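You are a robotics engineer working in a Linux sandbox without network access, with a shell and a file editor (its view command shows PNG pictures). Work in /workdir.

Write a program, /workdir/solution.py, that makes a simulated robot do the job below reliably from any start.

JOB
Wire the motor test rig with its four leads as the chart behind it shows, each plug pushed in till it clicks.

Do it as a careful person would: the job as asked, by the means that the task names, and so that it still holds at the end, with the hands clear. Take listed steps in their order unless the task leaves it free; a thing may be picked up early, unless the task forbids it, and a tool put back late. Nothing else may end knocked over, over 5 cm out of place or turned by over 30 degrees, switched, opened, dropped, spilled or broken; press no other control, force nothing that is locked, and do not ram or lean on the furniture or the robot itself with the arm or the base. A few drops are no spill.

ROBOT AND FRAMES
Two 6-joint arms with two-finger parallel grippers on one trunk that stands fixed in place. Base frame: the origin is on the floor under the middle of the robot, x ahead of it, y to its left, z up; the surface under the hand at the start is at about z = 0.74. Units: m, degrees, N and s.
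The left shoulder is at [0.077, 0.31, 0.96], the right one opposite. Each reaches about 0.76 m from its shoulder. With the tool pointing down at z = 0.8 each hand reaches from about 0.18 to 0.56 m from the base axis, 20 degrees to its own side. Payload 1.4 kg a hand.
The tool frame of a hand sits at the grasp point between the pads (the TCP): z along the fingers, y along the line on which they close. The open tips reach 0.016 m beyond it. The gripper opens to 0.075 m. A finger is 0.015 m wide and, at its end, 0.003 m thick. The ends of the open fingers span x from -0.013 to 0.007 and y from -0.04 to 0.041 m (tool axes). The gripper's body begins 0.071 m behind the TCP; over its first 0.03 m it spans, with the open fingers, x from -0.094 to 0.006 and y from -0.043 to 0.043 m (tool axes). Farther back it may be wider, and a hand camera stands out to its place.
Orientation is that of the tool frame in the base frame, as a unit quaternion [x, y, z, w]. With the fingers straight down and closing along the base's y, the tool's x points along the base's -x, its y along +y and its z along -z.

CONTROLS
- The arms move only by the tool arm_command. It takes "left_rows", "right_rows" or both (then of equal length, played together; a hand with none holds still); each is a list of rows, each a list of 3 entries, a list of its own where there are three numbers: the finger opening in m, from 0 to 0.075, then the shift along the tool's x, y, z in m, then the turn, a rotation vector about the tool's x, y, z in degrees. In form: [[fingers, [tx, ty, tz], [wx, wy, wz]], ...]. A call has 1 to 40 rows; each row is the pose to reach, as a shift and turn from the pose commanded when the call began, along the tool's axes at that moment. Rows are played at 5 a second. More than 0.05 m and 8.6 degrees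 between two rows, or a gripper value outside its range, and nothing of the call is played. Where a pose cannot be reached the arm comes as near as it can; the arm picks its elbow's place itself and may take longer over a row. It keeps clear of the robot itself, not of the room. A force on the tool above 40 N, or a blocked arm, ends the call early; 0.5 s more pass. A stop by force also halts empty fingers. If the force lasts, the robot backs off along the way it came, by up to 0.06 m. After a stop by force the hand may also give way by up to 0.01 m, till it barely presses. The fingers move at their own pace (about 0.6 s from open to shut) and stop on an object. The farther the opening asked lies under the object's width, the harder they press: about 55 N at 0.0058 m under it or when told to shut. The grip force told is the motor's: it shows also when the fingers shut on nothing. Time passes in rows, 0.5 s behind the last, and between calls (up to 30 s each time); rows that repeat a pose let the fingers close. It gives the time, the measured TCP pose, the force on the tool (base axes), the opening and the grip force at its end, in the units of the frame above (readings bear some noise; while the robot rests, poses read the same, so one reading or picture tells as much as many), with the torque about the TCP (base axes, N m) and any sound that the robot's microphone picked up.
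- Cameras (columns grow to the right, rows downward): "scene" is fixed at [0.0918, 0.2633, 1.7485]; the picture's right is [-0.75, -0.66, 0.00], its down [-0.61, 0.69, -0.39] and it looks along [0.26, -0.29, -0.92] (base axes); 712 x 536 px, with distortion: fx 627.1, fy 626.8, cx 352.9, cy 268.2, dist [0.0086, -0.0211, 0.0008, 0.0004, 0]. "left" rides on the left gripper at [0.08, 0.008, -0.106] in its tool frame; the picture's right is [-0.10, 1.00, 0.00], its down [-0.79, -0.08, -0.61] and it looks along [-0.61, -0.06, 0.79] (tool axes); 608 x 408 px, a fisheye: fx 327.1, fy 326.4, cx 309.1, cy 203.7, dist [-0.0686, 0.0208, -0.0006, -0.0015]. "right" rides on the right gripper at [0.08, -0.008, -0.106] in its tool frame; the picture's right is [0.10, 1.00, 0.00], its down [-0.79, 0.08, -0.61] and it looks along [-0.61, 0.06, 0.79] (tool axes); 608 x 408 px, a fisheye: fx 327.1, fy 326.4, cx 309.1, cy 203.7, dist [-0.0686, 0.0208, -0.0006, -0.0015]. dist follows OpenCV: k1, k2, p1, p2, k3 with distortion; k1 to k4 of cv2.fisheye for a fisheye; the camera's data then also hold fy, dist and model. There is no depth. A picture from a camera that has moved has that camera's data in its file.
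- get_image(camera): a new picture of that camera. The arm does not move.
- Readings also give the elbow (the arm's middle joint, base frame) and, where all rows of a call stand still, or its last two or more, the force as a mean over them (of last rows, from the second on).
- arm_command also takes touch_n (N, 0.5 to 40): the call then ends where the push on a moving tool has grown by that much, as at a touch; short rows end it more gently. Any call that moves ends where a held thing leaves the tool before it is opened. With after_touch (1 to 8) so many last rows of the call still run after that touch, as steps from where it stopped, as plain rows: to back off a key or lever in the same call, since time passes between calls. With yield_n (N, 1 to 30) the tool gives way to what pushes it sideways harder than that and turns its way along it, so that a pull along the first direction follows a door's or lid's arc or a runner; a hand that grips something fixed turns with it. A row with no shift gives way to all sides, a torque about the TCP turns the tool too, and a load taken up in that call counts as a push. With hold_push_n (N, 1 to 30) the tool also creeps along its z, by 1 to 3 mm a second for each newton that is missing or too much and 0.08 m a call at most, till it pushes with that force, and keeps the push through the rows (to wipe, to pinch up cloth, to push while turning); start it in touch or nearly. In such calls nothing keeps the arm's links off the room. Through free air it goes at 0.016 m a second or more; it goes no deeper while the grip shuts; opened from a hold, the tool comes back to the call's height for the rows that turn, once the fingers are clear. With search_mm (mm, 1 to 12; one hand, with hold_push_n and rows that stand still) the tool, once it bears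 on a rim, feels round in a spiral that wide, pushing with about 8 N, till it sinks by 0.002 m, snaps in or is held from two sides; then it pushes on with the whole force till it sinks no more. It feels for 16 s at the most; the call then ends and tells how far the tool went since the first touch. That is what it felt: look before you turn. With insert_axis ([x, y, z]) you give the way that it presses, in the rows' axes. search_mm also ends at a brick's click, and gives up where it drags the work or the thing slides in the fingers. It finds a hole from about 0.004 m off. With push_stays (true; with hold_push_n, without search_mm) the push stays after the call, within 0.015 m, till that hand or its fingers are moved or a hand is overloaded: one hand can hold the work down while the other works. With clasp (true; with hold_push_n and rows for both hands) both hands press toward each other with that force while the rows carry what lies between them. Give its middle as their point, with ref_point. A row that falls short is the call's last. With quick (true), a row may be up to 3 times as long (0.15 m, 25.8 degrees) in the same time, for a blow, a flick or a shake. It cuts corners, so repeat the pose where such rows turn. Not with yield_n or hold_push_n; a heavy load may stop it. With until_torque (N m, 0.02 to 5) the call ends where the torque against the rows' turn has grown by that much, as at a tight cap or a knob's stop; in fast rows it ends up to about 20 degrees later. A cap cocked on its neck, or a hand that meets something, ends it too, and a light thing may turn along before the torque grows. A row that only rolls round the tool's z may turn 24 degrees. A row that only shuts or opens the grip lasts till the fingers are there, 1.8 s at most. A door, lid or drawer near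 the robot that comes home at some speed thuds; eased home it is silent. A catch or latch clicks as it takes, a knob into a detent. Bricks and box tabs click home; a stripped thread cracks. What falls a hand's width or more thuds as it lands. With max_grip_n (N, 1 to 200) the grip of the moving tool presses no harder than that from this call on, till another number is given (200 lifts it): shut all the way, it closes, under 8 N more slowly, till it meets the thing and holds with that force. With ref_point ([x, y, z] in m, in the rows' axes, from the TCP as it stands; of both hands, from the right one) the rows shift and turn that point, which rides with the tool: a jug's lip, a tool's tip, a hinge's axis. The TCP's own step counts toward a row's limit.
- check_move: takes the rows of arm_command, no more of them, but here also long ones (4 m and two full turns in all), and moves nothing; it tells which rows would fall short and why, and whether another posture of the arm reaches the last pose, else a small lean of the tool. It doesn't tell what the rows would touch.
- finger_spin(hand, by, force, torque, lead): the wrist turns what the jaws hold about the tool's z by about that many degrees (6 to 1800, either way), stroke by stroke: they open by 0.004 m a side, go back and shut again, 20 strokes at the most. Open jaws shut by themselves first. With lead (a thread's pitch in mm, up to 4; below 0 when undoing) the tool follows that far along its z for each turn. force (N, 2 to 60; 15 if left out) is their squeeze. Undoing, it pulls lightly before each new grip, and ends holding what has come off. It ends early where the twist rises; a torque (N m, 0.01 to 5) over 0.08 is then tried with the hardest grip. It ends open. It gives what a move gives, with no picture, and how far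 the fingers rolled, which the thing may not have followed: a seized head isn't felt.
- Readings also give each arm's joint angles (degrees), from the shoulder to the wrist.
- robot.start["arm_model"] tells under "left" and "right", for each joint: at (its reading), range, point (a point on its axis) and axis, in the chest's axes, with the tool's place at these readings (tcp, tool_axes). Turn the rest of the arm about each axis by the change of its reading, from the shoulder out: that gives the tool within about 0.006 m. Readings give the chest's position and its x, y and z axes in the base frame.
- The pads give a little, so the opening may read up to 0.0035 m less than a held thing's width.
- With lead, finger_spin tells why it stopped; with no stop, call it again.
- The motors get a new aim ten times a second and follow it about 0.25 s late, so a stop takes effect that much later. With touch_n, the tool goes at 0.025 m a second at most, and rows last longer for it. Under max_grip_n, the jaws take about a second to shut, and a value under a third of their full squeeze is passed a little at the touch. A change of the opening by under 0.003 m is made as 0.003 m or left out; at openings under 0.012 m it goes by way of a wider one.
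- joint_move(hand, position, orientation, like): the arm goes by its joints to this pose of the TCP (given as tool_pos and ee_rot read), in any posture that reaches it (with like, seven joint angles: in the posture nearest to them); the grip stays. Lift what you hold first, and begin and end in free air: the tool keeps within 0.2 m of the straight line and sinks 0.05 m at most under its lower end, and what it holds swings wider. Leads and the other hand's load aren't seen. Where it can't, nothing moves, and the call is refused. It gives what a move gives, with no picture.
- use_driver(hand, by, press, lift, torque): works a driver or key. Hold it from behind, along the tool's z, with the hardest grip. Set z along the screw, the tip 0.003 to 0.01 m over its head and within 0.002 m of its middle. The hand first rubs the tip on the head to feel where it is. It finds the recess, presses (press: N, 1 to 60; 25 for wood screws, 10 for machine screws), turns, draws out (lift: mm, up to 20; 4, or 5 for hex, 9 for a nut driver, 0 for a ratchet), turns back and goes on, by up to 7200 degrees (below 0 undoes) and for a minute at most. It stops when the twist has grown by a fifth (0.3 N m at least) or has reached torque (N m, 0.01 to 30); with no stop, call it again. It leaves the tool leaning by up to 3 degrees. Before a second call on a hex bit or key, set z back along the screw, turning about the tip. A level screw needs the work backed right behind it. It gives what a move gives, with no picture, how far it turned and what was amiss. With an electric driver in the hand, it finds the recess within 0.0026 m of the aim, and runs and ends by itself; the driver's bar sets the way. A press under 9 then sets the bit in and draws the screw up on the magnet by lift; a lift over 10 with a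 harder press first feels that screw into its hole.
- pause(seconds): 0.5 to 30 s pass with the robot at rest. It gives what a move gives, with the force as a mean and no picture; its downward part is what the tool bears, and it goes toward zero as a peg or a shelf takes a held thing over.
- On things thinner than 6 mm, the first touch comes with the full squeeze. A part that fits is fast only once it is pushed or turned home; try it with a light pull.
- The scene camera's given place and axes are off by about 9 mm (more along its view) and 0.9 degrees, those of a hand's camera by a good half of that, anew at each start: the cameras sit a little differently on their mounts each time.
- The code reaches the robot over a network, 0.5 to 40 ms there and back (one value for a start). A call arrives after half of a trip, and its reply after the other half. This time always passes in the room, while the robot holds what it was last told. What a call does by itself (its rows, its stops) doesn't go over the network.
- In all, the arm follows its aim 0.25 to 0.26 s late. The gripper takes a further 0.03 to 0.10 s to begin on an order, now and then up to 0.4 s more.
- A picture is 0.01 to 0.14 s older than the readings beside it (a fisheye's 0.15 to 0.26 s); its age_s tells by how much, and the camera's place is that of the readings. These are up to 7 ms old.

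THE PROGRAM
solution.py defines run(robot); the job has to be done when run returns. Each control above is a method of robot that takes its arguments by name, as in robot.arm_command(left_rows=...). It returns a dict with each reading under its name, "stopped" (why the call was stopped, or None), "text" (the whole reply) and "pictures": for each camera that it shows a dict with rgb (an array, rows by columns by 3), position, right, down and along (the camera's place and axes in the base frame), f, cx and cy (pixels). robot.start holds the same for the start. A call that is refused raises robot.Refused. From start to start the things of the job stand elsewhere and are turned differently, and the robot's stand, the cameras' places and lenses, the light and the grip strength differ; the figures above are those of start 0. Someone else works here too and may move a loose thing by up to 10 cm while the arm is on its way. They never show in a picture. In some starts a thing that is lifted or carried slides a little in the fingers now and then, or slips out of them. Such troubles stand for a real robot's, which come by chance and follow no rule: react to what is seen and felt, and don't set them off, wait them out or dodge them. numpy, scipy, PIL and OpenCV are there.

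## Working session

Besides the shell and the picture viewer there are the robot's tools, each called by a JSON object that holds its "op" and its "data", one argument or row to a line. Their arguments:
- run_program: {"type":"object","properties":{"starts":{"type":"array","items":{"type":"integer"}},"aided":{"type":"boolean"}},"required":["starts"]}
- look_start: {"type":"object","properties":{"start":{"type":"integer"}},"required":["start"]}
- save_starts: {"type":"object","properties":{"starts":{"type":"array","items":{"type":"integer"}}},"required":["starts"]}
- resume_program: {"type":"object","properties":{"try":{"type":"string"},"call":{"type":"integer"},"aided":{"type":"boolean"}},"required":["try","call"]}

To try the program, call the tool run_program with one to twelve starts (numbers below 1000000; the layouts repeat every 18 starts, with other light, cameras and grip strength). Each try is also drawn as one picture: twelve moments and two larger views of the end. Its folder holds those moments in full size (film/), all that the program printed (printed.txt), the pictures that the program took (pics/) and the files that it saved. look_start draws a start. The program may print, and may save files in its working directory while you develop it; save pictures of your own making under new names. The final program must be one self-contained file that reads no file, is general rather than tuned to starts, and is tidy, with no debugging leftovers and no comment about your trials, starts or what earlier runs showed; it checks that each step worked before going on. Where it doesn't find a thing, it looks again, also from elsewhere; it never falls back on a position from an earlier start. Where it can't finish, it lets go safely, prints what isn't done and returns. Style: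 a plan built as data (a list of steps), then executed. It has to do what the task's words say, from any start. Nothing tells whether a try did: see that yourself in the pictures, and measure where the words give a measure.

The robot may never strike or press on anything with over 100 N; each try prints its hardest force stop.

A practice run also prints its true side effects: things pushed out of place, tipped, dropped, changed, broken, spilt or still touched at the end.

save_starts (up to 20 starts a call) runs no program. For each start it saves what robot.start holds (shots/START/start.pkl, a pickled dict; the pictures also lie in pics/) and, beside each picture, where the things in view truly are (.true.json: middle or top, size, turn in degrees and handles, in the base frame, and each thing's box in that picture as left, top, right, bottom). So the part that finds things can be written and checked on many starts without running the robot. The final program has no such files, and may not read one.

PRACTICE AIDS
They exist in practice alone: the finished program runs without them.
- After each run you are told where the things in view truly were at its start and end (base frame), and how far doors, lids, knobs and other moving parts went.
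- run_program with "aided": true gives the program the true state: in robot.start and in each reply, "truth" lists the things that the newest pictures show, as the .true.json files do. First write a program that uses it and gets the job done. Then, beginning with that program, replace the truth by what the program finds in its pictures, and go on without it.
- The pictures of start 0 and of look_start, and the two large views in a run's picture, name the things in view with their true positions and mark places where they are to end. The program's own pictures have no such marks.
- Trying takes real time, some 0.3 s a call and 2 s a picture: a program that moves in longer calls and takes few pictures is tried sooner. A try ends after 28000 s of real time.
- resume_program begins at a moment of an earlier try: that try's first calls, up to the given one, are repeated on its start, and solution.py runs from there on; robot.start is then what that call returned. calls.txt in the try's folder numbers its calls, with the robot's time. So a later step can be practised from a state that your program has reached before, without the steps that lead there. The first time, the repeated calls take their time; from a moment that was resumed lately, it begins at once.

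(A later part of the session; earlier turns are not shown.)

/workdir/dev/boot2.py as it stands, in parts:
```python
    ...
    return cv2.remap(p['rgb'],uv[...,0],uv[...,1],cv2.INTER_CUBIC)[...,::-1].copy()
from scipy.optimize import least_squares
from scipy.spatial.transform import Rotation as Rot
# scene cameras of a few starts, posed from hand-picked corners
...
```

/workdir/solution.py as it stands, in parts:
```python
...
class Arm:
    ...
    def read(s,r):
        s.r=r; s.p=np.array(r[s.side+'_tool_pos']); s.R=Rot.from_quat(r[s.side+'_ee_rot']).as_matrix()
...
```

View /workdir/view/a.png

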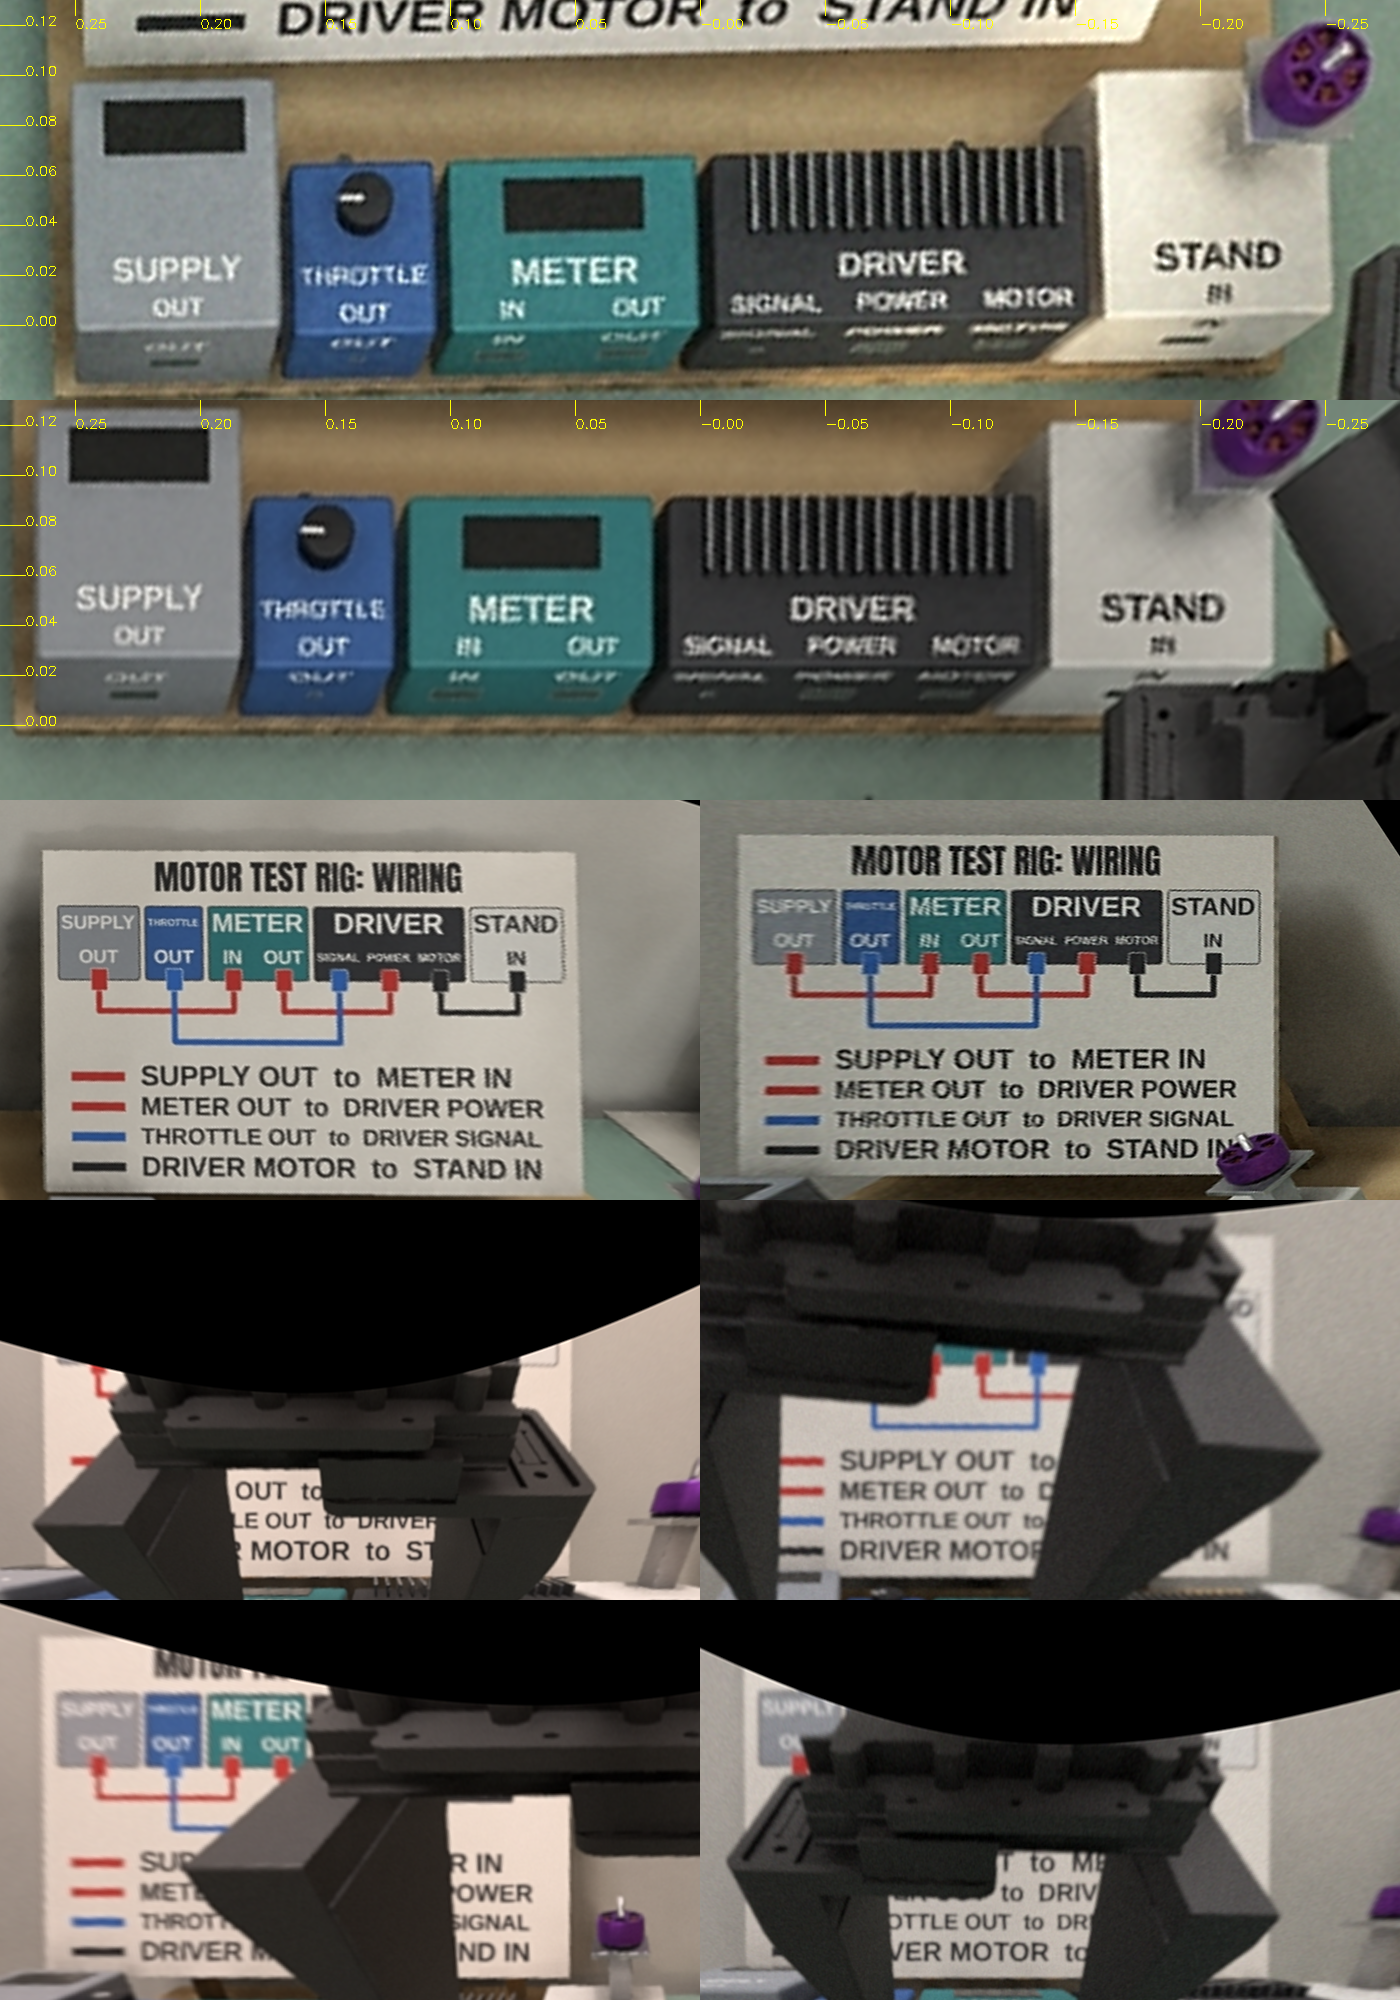

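```bash
cd /workdir/dev; cat > t2.py <<'EOF'
from lib import *
import pickle
C=pickle.load(open('boot.pkl','rb'))
for c in C: c['position']=c['position']*0.993+[0,0.002,0.0003]
rows=[]
for c in (C[2],C[4]):
  v=View(c); v.pose=v.reported
  rows=[]
  for m in rig_marks():
    r,cn=m.look.shape; reach=8
    a=(np.arange(cn+2*reach)-(cn-1)/2-reach)*m.texel; b=(np.arange(r+2*reach)-(r-1)/2-reach)*m.texel
    px=v.project(m.middle+a[None,:,None]*np.array([0,-1,0])+b[:,None,None]*m.down)
    im=sample(v.grey,px); fit=cv2.matchTemplate(im,cv2.GaussianBlur(m.look,(0,0),1.2),cv2.TM_CCOEFF_NORMED)
    print(m.name,m.face,round(fit.max(),2),np.array(np.unravel_index(fit.argmax(),fit.shape))-reach,end='; ')
    rows.append(np.pad(np.hstack([im,np.pad(np.abs(m.look),reach)]),((0,0),(0,260-2*im.shape[1]))))
  print()
  rows+= [rows[0]*0]*(39-len(rows))
  T=np.hstack([np.vstack(rows[k:k+13]) for k in (0,13,26)])
  if c is C[2]: T0=T
cv2.imwrite('../view/a.png',cv2.resize(np.vstack([T0,T]),None,fx=2,fy=2).astype(np.uint8))
EOF
python3 t2.py
```

```text
OUT front 0.88 [0 0]; OUT front 0.9 [0 0]; IN front 0.19 [ 1 -3]; OUT front 0.86 [0 0]; IN front 0.92 [0 0]; SIGNAL front 0.86 [0 0]; POWER front 0.5 [1 0]; MOTOR front 0.83 [0 0]; OUT top 0.11 [-8  3]; OUT top 0.51 [-8 -8]; IN top 0.33 [-2  8]; OUT top 0.7 [-8 -2]; IN top 0.71 [-8  8]; SIGNAL top 0.71 [-8  0]; POWER top 0.13 [-6  5]; MOTOR top 0.69 [-8  5]; SUPPLY top 0.27 [3 1]; METER top 0.09 [-8 -3]; DRIVER top 0.09 [-5  8]; STAND top 0.68 [-8  8]; THROTTLE top 0.11 [-8 -8]; SUPPLY chart 0.26 [-2 -3]; OUT chart 0.4 [-2 -2]; METER chart 0.39 [-6  7]; IN chart 0.37 [-6 -4]; METER chart 0.27 [2 2]; OUT chart 0.82 [-1  0]; DRIVER chart 0.35 [ 5 -7]; POWER chart 0.21 [ 8 -7]; THROTTLE chart 0.19 [-1 -1]; OUT chart 0.85 [-1 -1]; DRIVER chart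 0.27 [-8 -8]; SIGNAL chart 0.2 [ 1 -3]; DRIVER chart 0.25 [ 0 -1]; MOTOR chart 0.75 [-1  0]; STAND chart 0.22 [ 0 -1]; IN chart 0.24 [8 8]; 
OUT front 0.85 [1 0]; OUT front 0.89 [0 0]; IN front 0.9 [0 0]; OUT front 0.71 [1 1]; IN front 0.85 [1 0]; SIGNAL front 0.8 [0 0]; POWER front 0.74 [0 0]; MOTOR front 0.74 [ 0 -1]; OUT top 0.02 [8 8]; OUT top 0.78 [-3  1]; IN top 0.84 [-3  2]; OUT top 0.08 [8 8]; IN top 0.7 [-3  6]; SIGNAL top 0.69 [-3  3]; POWER top 0.67 [-3  3]; MOTOR top 0.65 [-3  4]; SUPPLY top -0.04 [-6 -1]; METER top 0.22 [-3 -7]; DRIVER top 0.78 [-3  3]; STAND top 0.66 [-3  5]; THROTTLE top 0.77 [-4  1]; SUPPLY chart 0.88 [-1  0]; OUT chart 0.85 [-1 -2]; METER chart 0.2 [-8 -8]; IN chart 0.41 [-2 -6]; METER chart 0.9 [-1  0]; OUT chart 0.84 [-1  0]; DRIVER chart 0.2 [8 7]; POWER chart 0.26 [ 1 -6]; THROTTLE chart 0.88 [-1 -1]; OUT chart 0.87 [-1 -2]; DRIVER chart 0.16 [-8 -8]; SIGNAL chart 0.16 [4 6]; DRIVER chart 0.86 [-1  0]; MOTOR chart 0.48 [-1 -1]; STAND chart 0.2 [-2 -5]; IN chart 0.4 [ 1 -4]; 
```

View /workdir/view/a.png

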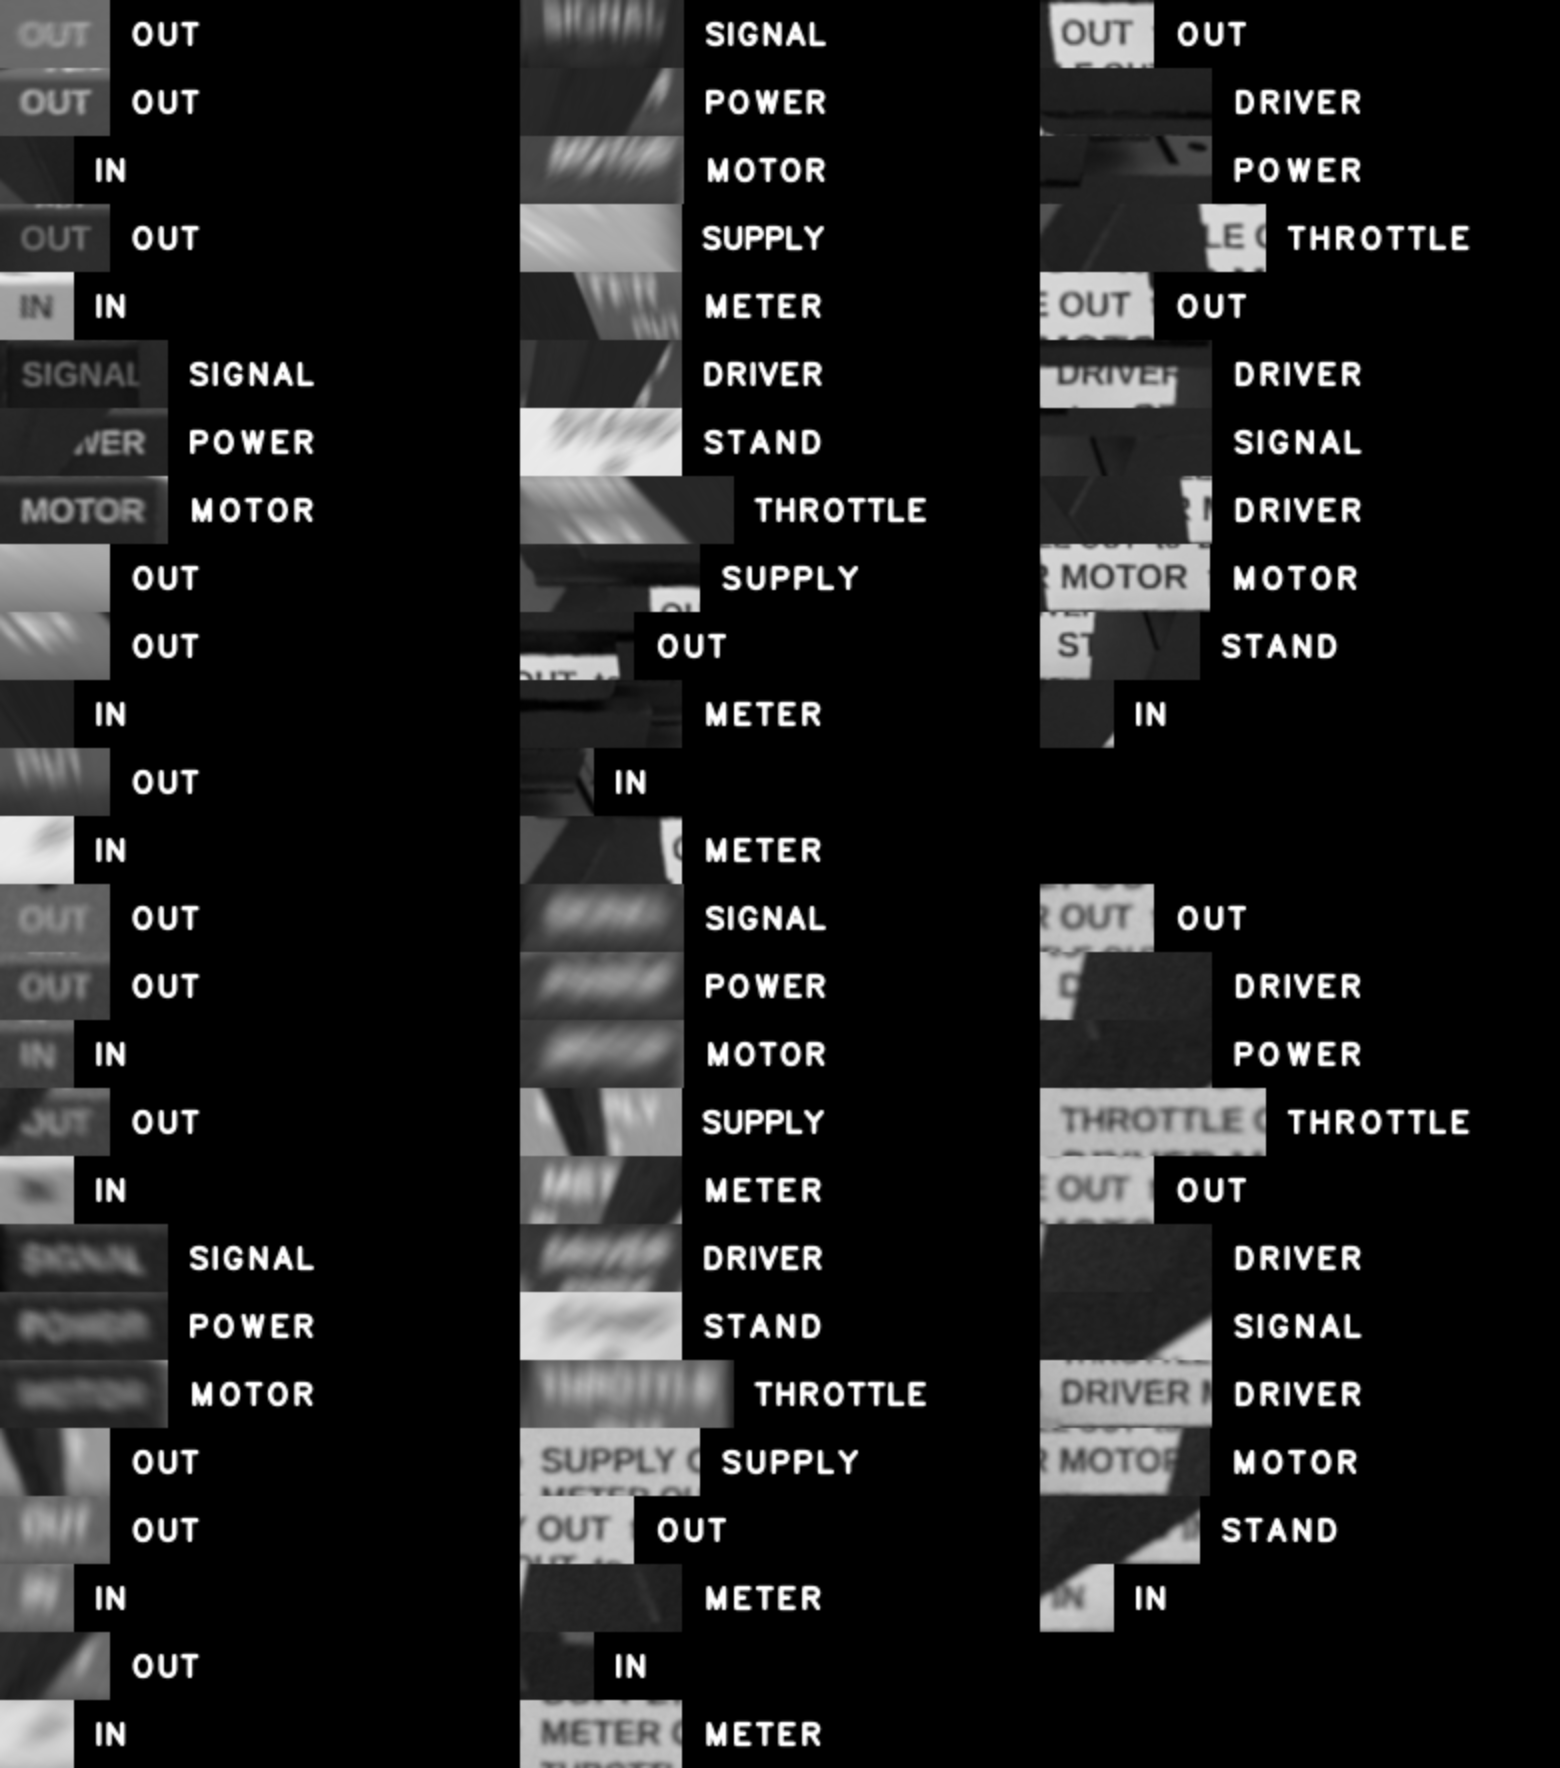

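```bash
cd /workdir/dev; sed -i 's/0\.080, (122/0.082, (122/; s/0\.069, (/0.070, (/g' p1_rigdata.py; python3 - <<'EOF'
s=open('p2_rig.py').read()
a=s.index('@lru_cache(None)\ndef rig_colours'); b=s.index('def match_mark')
s=s[:a]+'''@lru_cache(None)
def rig_colours():
    """Points on the rig and around it, with the tones to expect there."""
    points, colours = [], []
    for left, right, top, colour in MODULES:
        for y in np.r_[left - 0.003, np.arange(right + 0.008, left - 0.006, 0.010), right + 0.003]:
            for point in ((0, y, 0.016), (0, y, 0.028), (0, y, 0.050), (0.016, y, top)):
                points.append(point)
                colours.append(colour)
    for y in np.arange(-0.255, 0.256, 0.010):
        points += [(-0.006, y, 0.009), (-0.006, y, 0.004), (-0.014, y, 0), (-0.030, y, 0)]
        colours += [BASE_COLOUR, BASE_COLOUR, TABLE_COLOUR, TABLE_COLOUR]
        if -0.16 < y < 0.24:
            points.append(CHART_FOOT + [0.003, y, 0.006])
            colours.append(CHART_COLOUR)
    return np.array(points), tones(colours)


def colour_misfit(view, image, guess, steps):
    """For each step from the guess: how far the picture's tones lie from the rig's, and which points show."""
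    points, expected = rig_colours()
    axes = Rotation.from_rotvec(steps[:, :3]).as_matrix() @ guess[:3, :3]
    pixels = view.pixels(((points - (guess[:3, 3] + steps[:, 3:])[:, None]) @ axes).astype(np.float32))
    seen = view.shows(pixels)
    misfit = (sample(image, pixels) - expected) / np.array([0.2, 0.2, 0.55], np.float32)
    misfit -= (misfit * seen[..., None]).sum(1, keepdims=True) / np.maximum(seen.sum(1), 1)[:, None, None]
    return misfit, seen


def rough_cameras(view, guess, doubt, rng):
    """Camera poses round the guess that make the rig's colours fit the picture, the best first."""
    images = [tones(cv2.GaussianBlur(view.rgb, (0, 0), blur)) for blur in (6, 3, 1.5)]

    def costs(image, steps):
        misfit, seen = colour_misfit(view, image, guess, steps)
        cost = np.where(seen, 1 - np.exp(-(misfit ** 2).sum(-1)), 0.55).mean(1)
        return cost + 0.001 * ((steps / doubt) ** 2).sum(1)

    steps = rng.normal(size=(2000, 6)) * doubt
    steps = steps[np.argsort(costs(images[0], steps))[:6]]
    probes = np.r_[np.zeros((1, 6)), np.diag(spread(0.2, 0.001)), -np.diag(spread(0.2, 0.001))]
    for image in images:
        for step in steps:
            for _ in range(7):
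                misfit, seen = colour_misfit(view, image, guess, step + probes)
                weight = (seen.all(0) / (1 + (misfit[0] ** 2).sum(-1)))[:, None]
                slopes = ((misfit[1:7] - misfit[7:]) * weight).reshape(6, -1) / (2 * spread(0.2, 0.001))[:, None]
                pull = slopes @ (misfit[0] * weight).ravel() + 0.5 * step / doubt ** 2
                step -= 1.3 * np.linalg.solve(slopes @ slopes.T + np.diag(0.5 / doubt ** 2), pull)
    return [nudged(guess, step) for step in steps[np.argsort(costs(images[-1], steps))]]


'''+s[b:]
open('p2_rig.py','w').write(s)
EOF
sed -i 's/c=rough_camera(v,g,spread(3.5,0.018),rng)/c=rough_cameras(v,g,spread(3.5,0.018),rng)[0]/' t_rig.py; python3 t_rig.py 2>/dev/null
```

```text
0 3 fft 0.88 [0.  6.5 0.2] [  0.3 -16.2  20.3] | [ 0. -0. -0.] [0. 0. 0.] 0.24 0.04
1 0  nan [-1.1  2.6 -0.1] [ -7.2 -13.9  11.2] | [-0. -0. -0.] [0. 0. 0.] 0.21 0.03
2 0  nan [-1.3 -1.   0.9] [-17.9 -42.1   1.2] | [0. 0. 0.] [0. 0. 0.] 0.21 0.01
3 0  nan [-2.8 -1.2 -1.7] [-17.5 -22.4   1.1] | [-0.  0. -0.] [0. 0. 0.] 0.19 0.01
4 0  nan [-3.2 -1.1 -2.3] [-19.2 -20.7   2.8] | [0. 0. 0.] [0. 0. 0.] 0.2 0.01
5 0  nan [-1.7 -4.8 -0.8] [ -8.1 -30.8 -20.9] | [ 0.  0. -0.] [0. 0. 0.] 0.2 0.02
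6 0  nan [-4.5  3.4 -3.7] [ 3.8 -6.1  5.3] | [-0.  0.  0.] [0. 0. 0.] 0.2 0.02
7 2 ff 0.96 [-1.7  2.  -0. ] [  6.4 -12.4  -1.4] | [0. 0. 0.] [0. 0. 0.] 0.2 0.02
8 0  nan [-2.6  0.2 -2.1] [-30.5 -12.   16.5] | [ 0.  0. -0.] [0. 0. 0.] 0.2 0.02
9 3 fff 0.84 [-1.5 -0.2 -0. ] [  4.7 -17.3   1.8] | [ 0. -0. -0.] [0. 0. 0.] 0.22 0.02
10 0  nan [-2.5  0.9 -1.8] [-6.2 -1.1  6. ] | [ 0. -0.  0.] [0. 0. 0.] 0.2 0.01
11 0  nan [-1.5  1.1 -0.5] [-23.9 -22.2  -2.2] | [-0.  0.  0.] [0. 0. 0.] 0.2 0.02
12 6 fffftt 0.85 [ 4.2  1.5 -2.6] [-9.   3.7 26.9] | [ 0.  0. -0.] [-0. -0. -0.] 0.2 0.03
13 0  nan [ 1.5  0.1 -4.4] [ -2.9 -10.3  13.2] | [ 0. -0. -0.] [0. 0. 0.] 0.2 0.03
14 1 f 0.81 [ 3.7 -1.8 -2.1] [-9.3 -0.9  5.7] | [ 0. -0.  0.] [0. 0. 0.] 0.2 0.03
15 0  nan [5.4 0.8 0.7] [-10.8 -17.2  19.1] | [ 0. -0. -0.] [0. 0. 0.] 0.2 0.02
16 0  nan [ 4.3 -1.1 -0.5] [-9.  -9.3  7.8] | [ 0. -0. -0.] [ 0.  0. -0.] 0.2 0.03
17 0  nan [ 3.8 -1.  -1.4] [-15.4 -24.9  12.6] | [-0. -0. -0.] [0. 0. 0.] 0.2 0.02
18 0  nan [ 2.3 -2.2 -3.3] [  2.7 -21.6  12.6] | [-0. -0. -0.] [0. 0. 0.] 0.22 0.01
19 0  nan [ 2.8  1.4 -8.3] [-25.7 -18.2  16.7] | [-0.  0. -0.] [0. 0. 0.] 0.2 0.01
```

```bash
cd /workdir/dev; python3 - <<'EOF'
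s=open('p0_head.py').read()
s=s.replace('''

# ---------------------------------------------------------------- pictures
''','''

def fit(misfit, start, doubt, tolerance, rounds=6):
    """Robust Gauss-Newton. `misfit` gives rows of errors; `doubt` is how far each unknown may be from zero."""
    values = np.array(start, float)
    for _ in range(rounds):
        errors = misfit(values)
        weight = 1 / np.sqrt(1 + (errors ** 2).sum(-1, keepdims=True) / tolerance ** 2)
        slopes = np.array([((misfit(values + 1e-3 * probe) - errors) * weight).ravel() / 1e-3
                           for probe in np.diag(doubt)])
        normal = slopes @ slopes.T + np.eye(len(values))
        values -= doubt * np.linalg.solve(normal, slopes @ (errors * weight).ravel() + values / doubt)
    return values, np.linalg.inv(normal) * np.outer(doubt, doubt)


# ---------------------------------------------------------------- pictures
''').replace('from scipy.optimize import least_squares\n','')
open('p0_head.py','w').write(s)
s=open('p2_rig.py').read()
a=s.index('        weights = np.array([{"front"'); b=s.index('        camera = nudged(guess, step)')
s=s[:a]+'''        noise = np.array([{"front": 0.2, "top": 0.35, "chart": 0.4}[m.face] for m, _ in found])[:, None]
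        step, cover = fit(lambda step: (view.project(points, nudged(guess, step)) - pixels) / noise,
                          difference(camera, guess), doubt, tolerance, 10)
'''+s[b:]
s=s.replace('((16, 1.5), (8, 0.6), (4, 0.3))','((20, 10), (8, 4), (4, 2))').replace('fit = cv2.match','score = cv2.match').replace('fit.argmax(), fit.shape','score.argmax(), score.shape').replace('fit[row','score[row')
open('p2_rig.py','w').write(s)
s=open('t_rig.py').read()
s=s[:s.index('ims=[np.abs')]+'''
T=[]
for v in out[:12]:
    im=v.rgb.copy()
    for u in v.project(rig_colours()[0],v.coarse): cv2.circle(im,tuple(np.rint(u).astype(int)),1,(255,0,255),-1)
    im[~v.free]*=0.5
    T.append(im[::-1,::-1,::-1])
cv2.imwrite('../view/a.png',np.vstack([np.hstack(T[k:k+3]) for k in (0,3,6,9)]).astype(np.uint8))
'''
s=s.replace('v.pose=f;','v.pose=f; v.coarse=c;')
open('t_rig.py','w').write(s)
EOF
python3 t_rig.py 2>/dev/null
```

```text
0 7 ffffttc 0.22 [-0.7  3.9 -0.5] [-8.9 -9.4 11.8] | [-0.8 -2.7 -0.7] [-9.2  6.8 -8.5] 0.23 0.04
1 11 fffffcccccc 0.31 [-1.   0.8 -0.4] [-10.8 -15.2   7.4] | [ 0.1 -1.8 -0.3] [-3.7 -1.2 -3.8] 0.19 0.03
2 0  nan [-1.3 -1.   0.9] [-17.9 -42.1   1.2] | [0. 0. 0.] [0. 0. 0.] 0.19 0.01
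3 3 ffc 0.15 [-3.2  0.1 -5.9] [-3.4 -4.6 -2. ] | [-0.3  1.3 -4.2] [14.1 17.8 -3.1] 0.2 0.03
4 0  nan [-3.2 -1.1 -2.3] [-19.2 -20.7   2.8] | [0. 0. 0.] [0. 0. 0.] 0.2 0.01
5 8 ffffffcc 0.44 [-2.  -0.5 -0.6] [  0.7 -31.9  -6.6] | [-0.3  4.3  0.1] [ 8.9 -1.1 14.3] 0.2 0.03
6 6 fffffc 0.29 [-2.2 -0.4 -1. ] [  2.4 -33.2  -7.5] | [ 2.3 -3.8  2.8] [ -1.4 -27.1 -12.9] 0.2 0.03
7 7 ffffccc 0.43 [-1.9 -0.4 -0.1] [  4.7 -11.3 -11.7] | [-0.3 -2.4 -0.1] [ -1.7   1.2 -10.3] 0.19 0.03
8 5 fffcc 0.26 [-2.1  0.4 -1.9] [-9.9 -9.6  7.5] | [0.5 0.2 0.2] [20.6  2.4 -9. ] 0.19 0.03
9 4 ffff 0.39 [-1.8 -0.3 -0.4] [  3.9 -15.    2.7] | [-0.3 -0.1 -0.4] [-0.8  2.3  0.9] 0.2 0.02
10 3 fff 0.04 [-1.8  1.  -1.6] [-4.8 -3.8  5.1] | [0.8 0.1 0.1] [ 1.4 -2.7 -0.9] 0.19 0.02
11 9 fffcccccc 0.33 [-1.1  3.2 -0.6] [ -6.3 -16.9   1.2] | [ 0.5  2.2 -0.1] [17.6  5.2  3.4] 0.2 0.03
12 11 fffffcccccc 0.39 [ 3.7 -2.4 -3. ] [-16.1   7.3   5.3] | [-0.7 -3.9 -0.5] [ -7.1   3.5 -21.7] 0.19 0.03
13 8 fffffccc 0.44 [ 3.6 -3.9 -1.7] [-18.9 -20.    9.4] | [ 2.  -4.1  2.6] [-16.   -9.6  -3.8] 0.19 0.03
14 9 ffffffccc 0.25 [ 3.6 -4.3 -1.8] [-11.6  -1.6  -1.6] | [-0.2 -2.5  0.2] [-2.3 -0.7 -7.3] 0.19 0.03
15 7 ffffffc 0.42 [ 3.4 -4.4 -1.5] [-9.8  0.1 -2.4] | [-1.9 -5.1 -2.4] [  1.   17.3 -21.6] 0.19 0.03
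16 6 ffffff 0.19 [ 3.2 -4.6 -1.3] [-9.5 -2.8 -5.1] | [-1.1 -3.5 -1. ] [ -0.5   6.5 -12.9] 0.19 0.03
17 3 fff 0.05 [ 3.6 -0.8 -1.7] [ -8.7 -27.9  11.1] | [-0.2  0.2 -0.3] [ 6.7 -3.  -1.5] 0.19 0.02
18 4 ffcc 0.11 [ 1.7 -8.4 -5. ] [ -2.2  -7.7 -13.4] | [-0.8 -6.1 -1.8] [ -4.9  13.9 -26. ] 0.2 0.02
19 3 ftt 0.32 [ 2.9 -0.5 -7.9] [-25.2 -20.8   8. ] | [ 0.  -1.9  0.3] [ 0.5 -2.5 -8.7] 0.2 0.02
```

View /workdir/view/a.png

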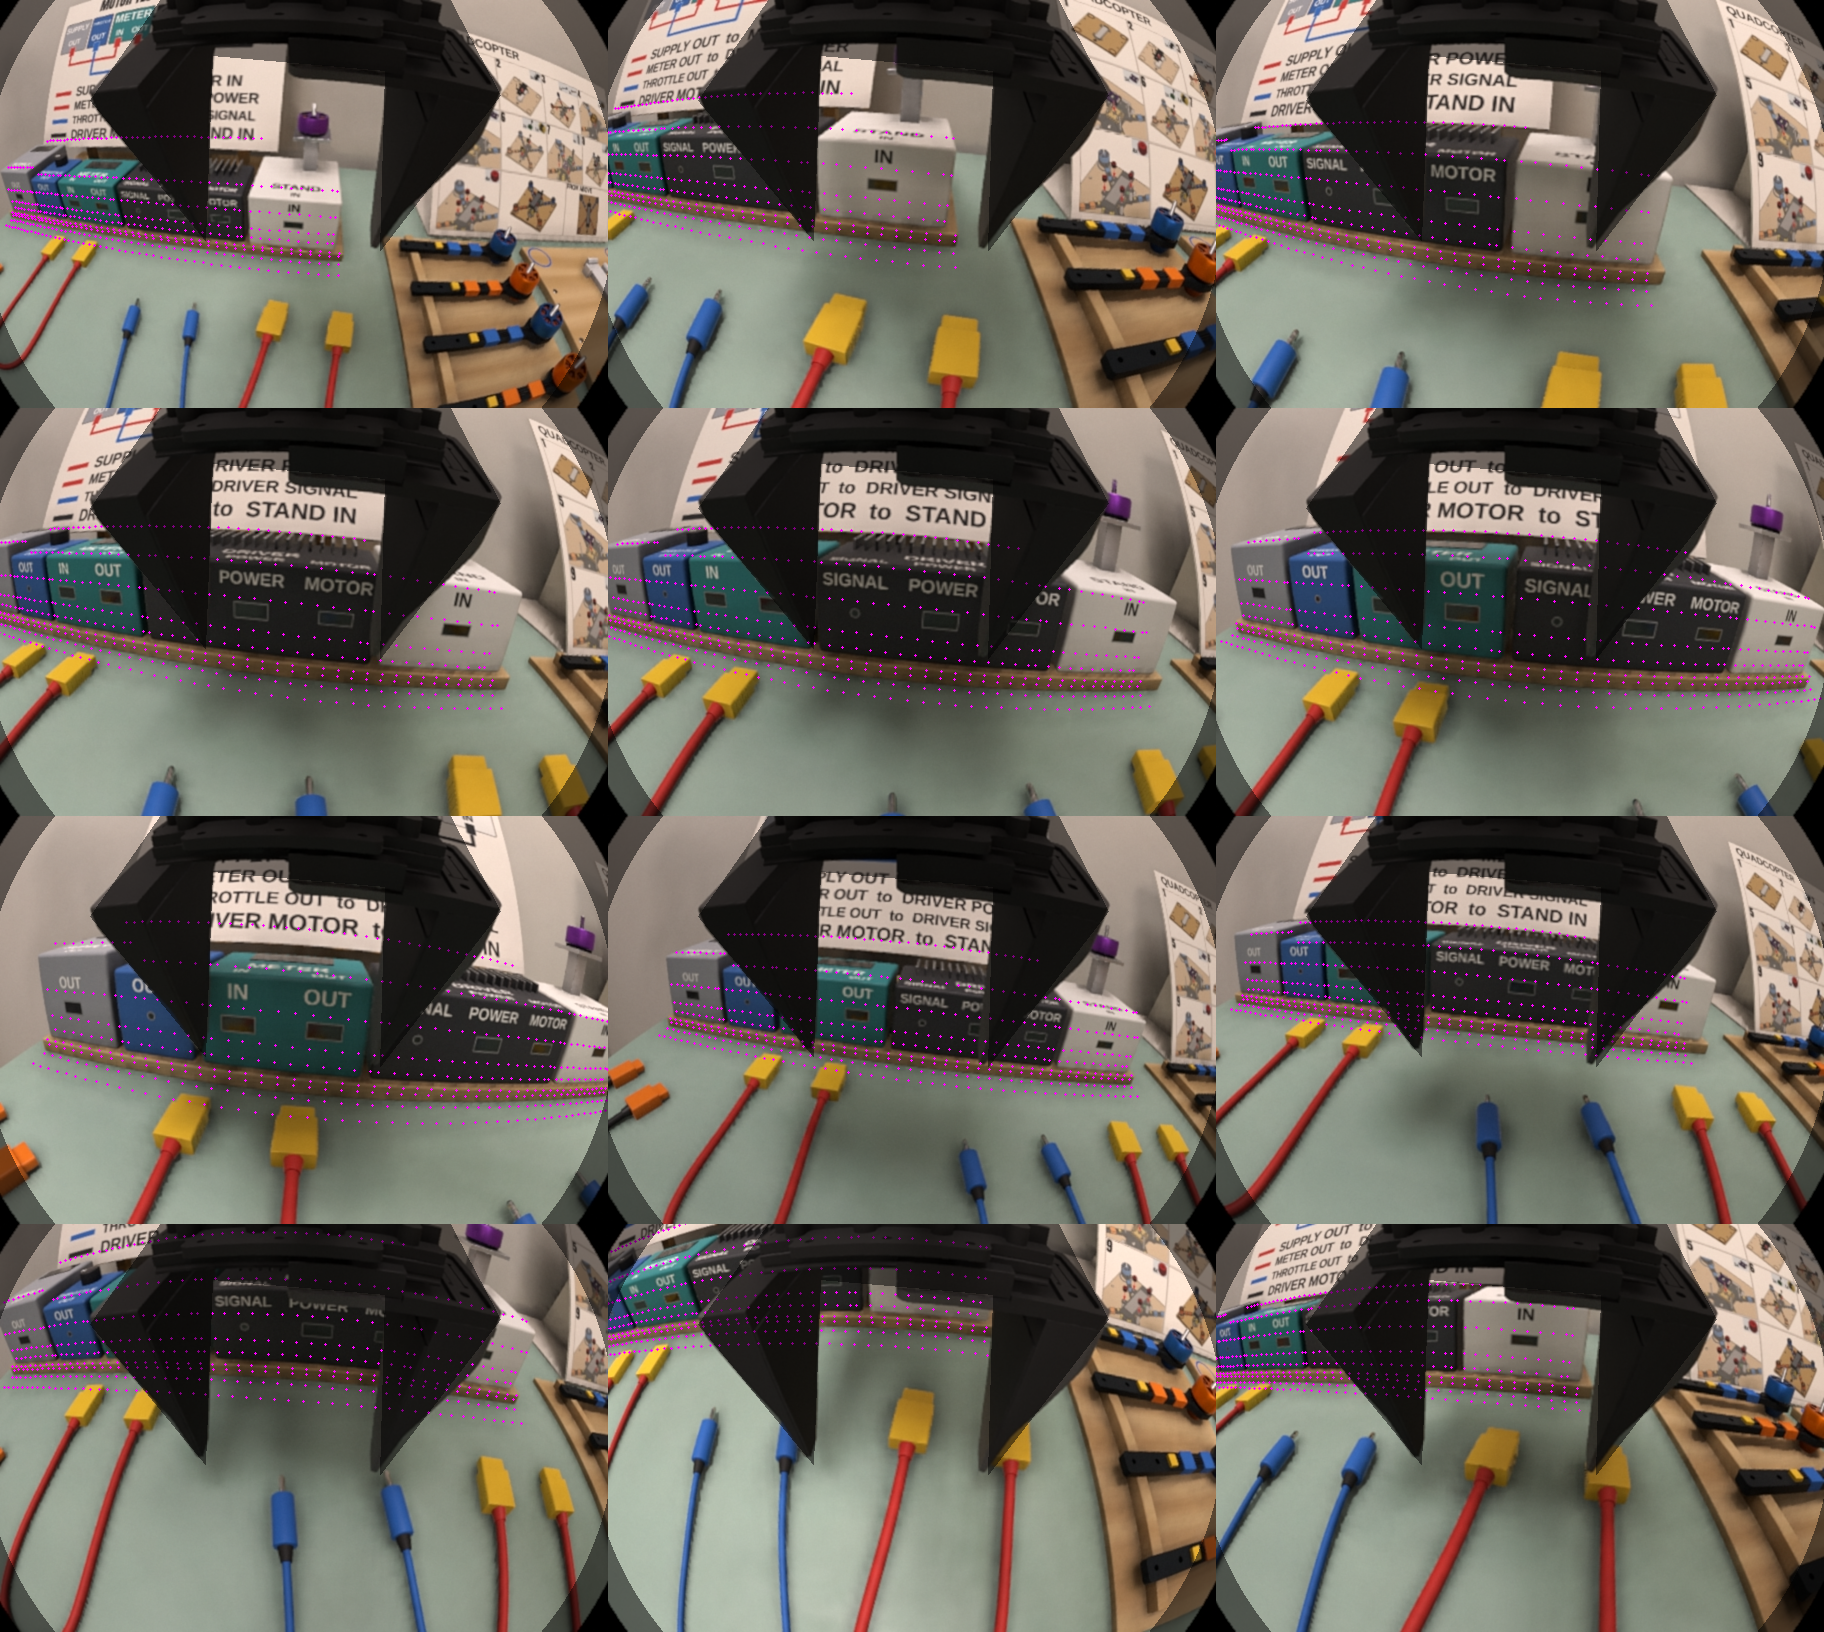

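```bash
cd /workdir/dev; sed -i 's/< 0.97 \* self.focal\[0\]/< 1.0 * self.focal[0]/' p0_head.py; python3 - <<'EOF'
s=open('p2_rig.py').read()
a=s.index('@lru_cache(None)\ndef rig_colours'); b=s.index('def match_mark')
s=s[:a]+'''@lru_cache(None)
def rig_colours():
    """Points on the rig and around it, with the tones to expect there."""
    points, colours = [], []
    for index, y in enumerate(np.arange(-0.258, 0.259, 0.004)):
        stagger = (index * 0.382) % 1
        for left, right, top, colour in MODULES:
            if right < y < left:
                points += [(0, y, 0.013 + 0.018 * stagger), (0, y, 0.050), (0.003 + 0.03 * stagger, y, top)]
                colours += [colour, colour, 1.25 * np.array(colour)]
        points += [(-0.006, y, 0.001 + 0.011 * stagger), (-0.008 - 0.025 * stagger, y, 0)]
        colours += [BASE_COLOUR, TABLE_COLOUR]
        if -0.16 < y < 0.24 and index % 2:
            points.append(CHART_FOOT + [0.003, y, 0.006])
            colours.append(CHART_COLOUR)
    return np.array(points, np.float32), tones(colours)


def rough_camera(view, guess, doubt, rng):
    """Search round the guess for the camera pose that makes the rig's colours fit the picture best."""
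    points, expected = rig_colours()
    image = tones(cv2.GaussianBlur(view.rgb, (0, 0), 1.2))
    scale = np.array([0.2, 0.2, 0.55], np.float32)

    def costs(steps):
        axes = (Rotation.from_rotvec(steps[:, :3]).as_matrix() @ guess[:3, :3]).astype(np.float32)
        pixels = view.pixels((points - (guess[:3, 3] + steps[:, 3:])[:, None].astype(np.float32)) @ axes)
        seen = view.shows(pixels)
        misfit = (sample(image, pixels) - expected) / scale
        misfit -= (misfit * seen[..., None]).sum(1, keepdims=True) / np.maximum(seen.sum(1), 1)[:, None, None]
        cost = np.where(seen, 1 - np.exp(-(misfit ** 2).sum(-1)), 0.5).mean(1)
        return cost + 0.001 * ((steps / doubt) ** 2).sum(1)

    steps = rng.normal(size=(1500, 6)) * doubt
    cost = costs(steps)
    best = np.argsort(cost)[:60]
    steps, cost = steps[best], cost[best]
    for _ in range(70):
        a, b = rng.integers(len(steps), size=(2, len(steps)))
        leaders = steps[np.argsort(cost)[rng.integers(10, size=len(steps))]]
        trials = steps + 0.5 * (leaders - steps) + 0.7 * (steps[a] - steps[b])
        trial_cost = costs(trials)
        better = trial_cost < cost
        steps[better], cost[better] = trials[better], trial_cost[better]
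    return nudged(guess, steps[cost.argmin()])


'''+s[b:]
open('p2_rig.py','w').write(s)
EOF
sed -i 's/c=rough_cameras(v,g,spread(3.5,0.018),rng)\[0\]/c=rough_camera(v,g,spread(3.5,0.018),rng)/' t_rig.py; python3 t_rig.py 2>/dev/null
```

```text
0 7 ffffttc 0.22 [-0.7  3.8 -0.5] [-9.1 -9.4 11.6] | [-0.9 -1.7 -0.9] [-8.1  5.1 -2.6] 0.39 0.04
1 0  nan [-2.2  1.4 -2.4] [-15.6 -35.1  10.3] | [-0. -0. -0.] [0. 0. 0.] 0.37 0.01
2 6 ffffcc 0.11 [-1.5 -0.1 -0.2] [ -1.4 -35.   -4.2] | [-0.5 -5.1 -1. ] [ -5.5   2.5 -15.7] 0.37 0.03
3 3 ffc 0.15 [-3.2  0.1 -5.9] [-3.4 -4.5 -2. ] | [-0.7  0.9 -4.4] [14.1 16.9 -5. ] 0.36 0.03
4 6 ffffff 0.14 [-1.7  0.1 -0.4] [  1.3 -29.1  -3.4] | [-0.5 -2.4 -0.7] [-0.3  1.8 -7.9] 0.35 0.02
5 8 ffffffcc 0.44 [-2.  -0.4 -0.6] [  0.8 -31.9  -6.5] | [-0.4 -3.  -0.6] [ -0.7   1.9 -10. ] 0.37 0.03
6 6 fffffc 0.28 [-2.2 -0.4 -1. ] [  2.4 -33.2  -7.6] | [ 2.6 -1.8  3.7] [  0.7 -28.8  -6.3] 0.39 0.03
7 7 ffffccc 0.43 [-1.9 -0.4 -0.1] [  4.7 -11.3 -11.7] | [ 0.  -2.8  0.1] [ -2.5  -1.5 -12.4] 0.36 0.03
8 5 fffcc 0.26 [-2.1  0.3 -1.8] [-9.9 -9.6  7.4] | [0.5 1.  0.1] [16.8  2.3 -3. ] 0.38 0.03
9 4 ffff 0.43 [-1.9  3.3 -0.4] [ 10.4 -14.9  14.9] | [0.1 0.5 0.2] [ 4.6 -0.3 -4.4] 0.37 0.02
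10 3 fff 0.05 [-1.7 -2.2 -1.8] [-10.9  -4.   -6.4] | [-0.3  0.2 -1.4] [ 6.7 21.1 -3.3] 0.38 0.02
11 9 fffcccccc 0.33 [-1.1  3.3 -0.6] [ -6.3 -16.9   1.2] | [0.4 1.3 0.2] [21.7  5.5 -1.8] 0.39 0.03
12 11 fffffcccccc 0.39 [ 3.7 -2.4 -3. ] [-16.2   7.3   5.2] | [-0.5 -3.5 -0.7] [ -5.1   3.4 -19.8] 0.36 0.03
13 8 fffffccc 0.44 [ 3.6 -3.9 -1.7] [-18.9 -20.    9.4] | [ 2.1 -4.6  3. ] [-18.3 -10.1  -5.8] 0.38 0.03
14 9 ffffffccc 0.25 [ 3.6 -4.3 -1.8] [-11.6  -1.6  -1.7] | [ 0.7 -0.3  1.7] [-7.6 -7.7  4.7] 0.37 0.03
15 7 ffffffc 0.42 [ 3.4 -4.5 -1.5] [-9.8  0.2 -2.6] | [-0.1 -2.1  0.1] [-1.2 -1.2 -6.6] 0.37 0.03
16 6 ffffff 0.19 [ 3.2 -4.6 -1.4] [-9.5 -2.8 -5.1] | [-0.6 -4.1 -0.8] [ -1.6   5.2 -15.5] 0.37 0.03
17 0  nan [ 3.1 -1.  -3.1] [-17.6   3.8  14. ] | [-0. -0. -0.] [0. 0. 0.] 0.36 0.01
18 0  nan [ 0.3 -0.7 -5.5] [10.  13.9 16.1] | [ 0. -0. -0.] [0. 0. 0.] 0.35 0.0
19 0  nan [ 4.4  0.6 -6. ] [-15.6 -19.5   4.8] | [-0. -0.  0.] [0. 0. 0.] 0.37 0.01
```

```bash
cd /workdir/dev; cat >> t_rig.py <<'EOF'
points,expected=rig_colours()
keys=[tuple(e.round(3))+(p[0]>0.002,) for e,p in zip(expected,points)]
for k in (0,2,5,6,7,11,12,13,14,15):
    v=out[k]; image=tones(cv2.GaussianBlur(v.rgb,(0,0),1.2))
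    s=''
    for c in (v.pose,v.coarse):
        px=v.project(points,c)[None]; seen=v.shows(px)[0]; m=(sample(image,px)[0]-expected); m-=m[seen].mean(0)
        cost=np.where(seen,1-np.exp(-((m/[0.2,0.2,0.55])**2).sum(-1)),0.5).mean()
        s+=f' {cost:.3f} {seen.mean():.2f} |'
        if c is v.pose:
            t=' '.join(str((100*np.median(m[seen&np.array([q==key for q in keys])],0)).round().astype(int)) if (seen&np.array([q==key for q in keys])).any() else '-' for key in dict.fromkeys(keys))
    print(k,s,t)
print([points[keys.index(key)] for key in dict.fromkeys(keys)])
EOF
python3 t_rig.py 2>/dev/null | tail -11
```

```text
0  0.371 0.93 | 0.334 0.93 | [-13   7  -4] [0 4 7] [-5 -3 -9] [-4  0  9] [-3  0 18] [ -9  -4 -11] [-4 -1  8] [25  4 -7] [40  8 28] [  4 -13 -14] [ 20 -20  24] [ -6  -5 -11] [-3 -3 16]
2  0.470 0.72 | 0.438 0.75 | [-14   6  -3] [-2  4  6] [ -7  -4 -27] [-5  0 -7] [-5  1 26] [-10  -3  -8] [-5 -2 40] [23  5  1] [50  9 46] [  3 -11  -4] [ 23 -23  39] - [-6 -1  7]
5  0.382 0.90 | 0.353 0.89 | [-11   6  -5] [ 1  5 10] [-5 -2  3] [-4  2 18] [-3  1 25] [ -7  -3 -15] [-3 -2 31] [ 31   4 -26] [54  6 19] [  3 -10  -4] [ 25 -24  41] [-6 -3  0] [-3 -2 28]
6  0.419 0.86 | 0.391 0.89 | [-13   6  -5] [-1  5 10] [-6 -3  3] [-6  1 16] [-4  1 25] [-8 -3 -7] [-4 -2 73] [ 29   3 -31] [55  6 19] [  2 -11  -8] [ 20 -18  -7] [-7 -3 -2] [-4 -3 27]
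7  0.330 0.86 | 0.303 0.86 | [-11   6  -8] [2 5 7] [-4 -3 -4] [-3  1 11] [-2  0 20] [ -6  -3 -19] [-2 -2 37] [ 26   5 -15] [38  8 29] [  4 -11 -14] [ 20 -16  -4] [ -5  -4 -11] [-2 -3 21]
11  0.514 0.64 | 0.477 0.67 | [-17   8   1] [-3  5 11] [ -9  -2 -18] [ -11   -1 -140] [-7  3 29] [-12  -2  -4] [-7  0 47] [20  7  3] [53 10 48] [ 0 -9 -2] [ 20 -22  31] - [-8  0  8]
12  0.362 0.95 | 0.325 0.94 | [-12   8  -5] [1 4 5] [-5 -3 -6] [-3  1  6] [-3  1 16] [-8 -3 -8] [-3 -2 52] [ 25   4 -12] [63  7 17] [  3 -11 -19] [ 23 -21  26] [ -5  -4 -15] [-3 -2 13]
13  0.463 0.78 | 0.428 0.81 | [-13   8  -4] [-1  6  9] [-6 -1 -6] [-5  3 10] [-4  2 22] [-9 -2  0] [-4 -1 65] [20  6 -3] [48  9 40] [  8 -15 -34] [ 33 -28   4] [ -5  -4 -36] [-4 -2 15]
14  0.416 0.89 | 0.387 0.89 | [-12   7  -4] [ 0  6 10] [-5 -2  2] [-4  2 15] [-3  2 21] [-8 -2 -1] [-3 -2 71] [ 28   5 -21] [69  6 17] [  8 -13 -35] [ 29 -24  23] [ -5  -3 -14] [-3 -2 23]
15  0.425 0.92 | 0.402 0.91 | [-13   6  -2] [-1  5 12] [-6 -2  1] [-5  1 18] [-5  1 24] [-9 -3 -1] [-4 -2 70] [ 28   4 -32] [60  7 29] [  3 -11 -16] [ 28 -28 -19] [-7 -3 -5] [-5 -3 28]
[array([-0.006, -0.258,  0.001], dtype=float32), array([-0.008, -0.258,  0.   ], dtype=float32), array([ 0.      , -0.246   ,  0.015628], dtype=float32), array([ 0.00738, -0.246  ,  0.07   ], dtype=float32), array([ 0.111, -0.158,  0.081], dtype=float32), array([ 0.      , -0.154   ,  0.029776], dtype=float32), array([ 0.03096, -0.154  ,  0.07   ], dtype=float32), array([0.     , 0.002  , 0.02794], dtype=float32), array([0.0279, 0.002 , 0.07  ], dtype=float32), array([0.      , 0.106   , 0.026716], dtype=float32), array([0.02586, 0.106  , 0.07   ], dtype=float32), array([0.      , 0.17    , 0.028732], dtype=float32), array([0.02922, 0.17   , 0.082  ], dtype=float32)]
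```

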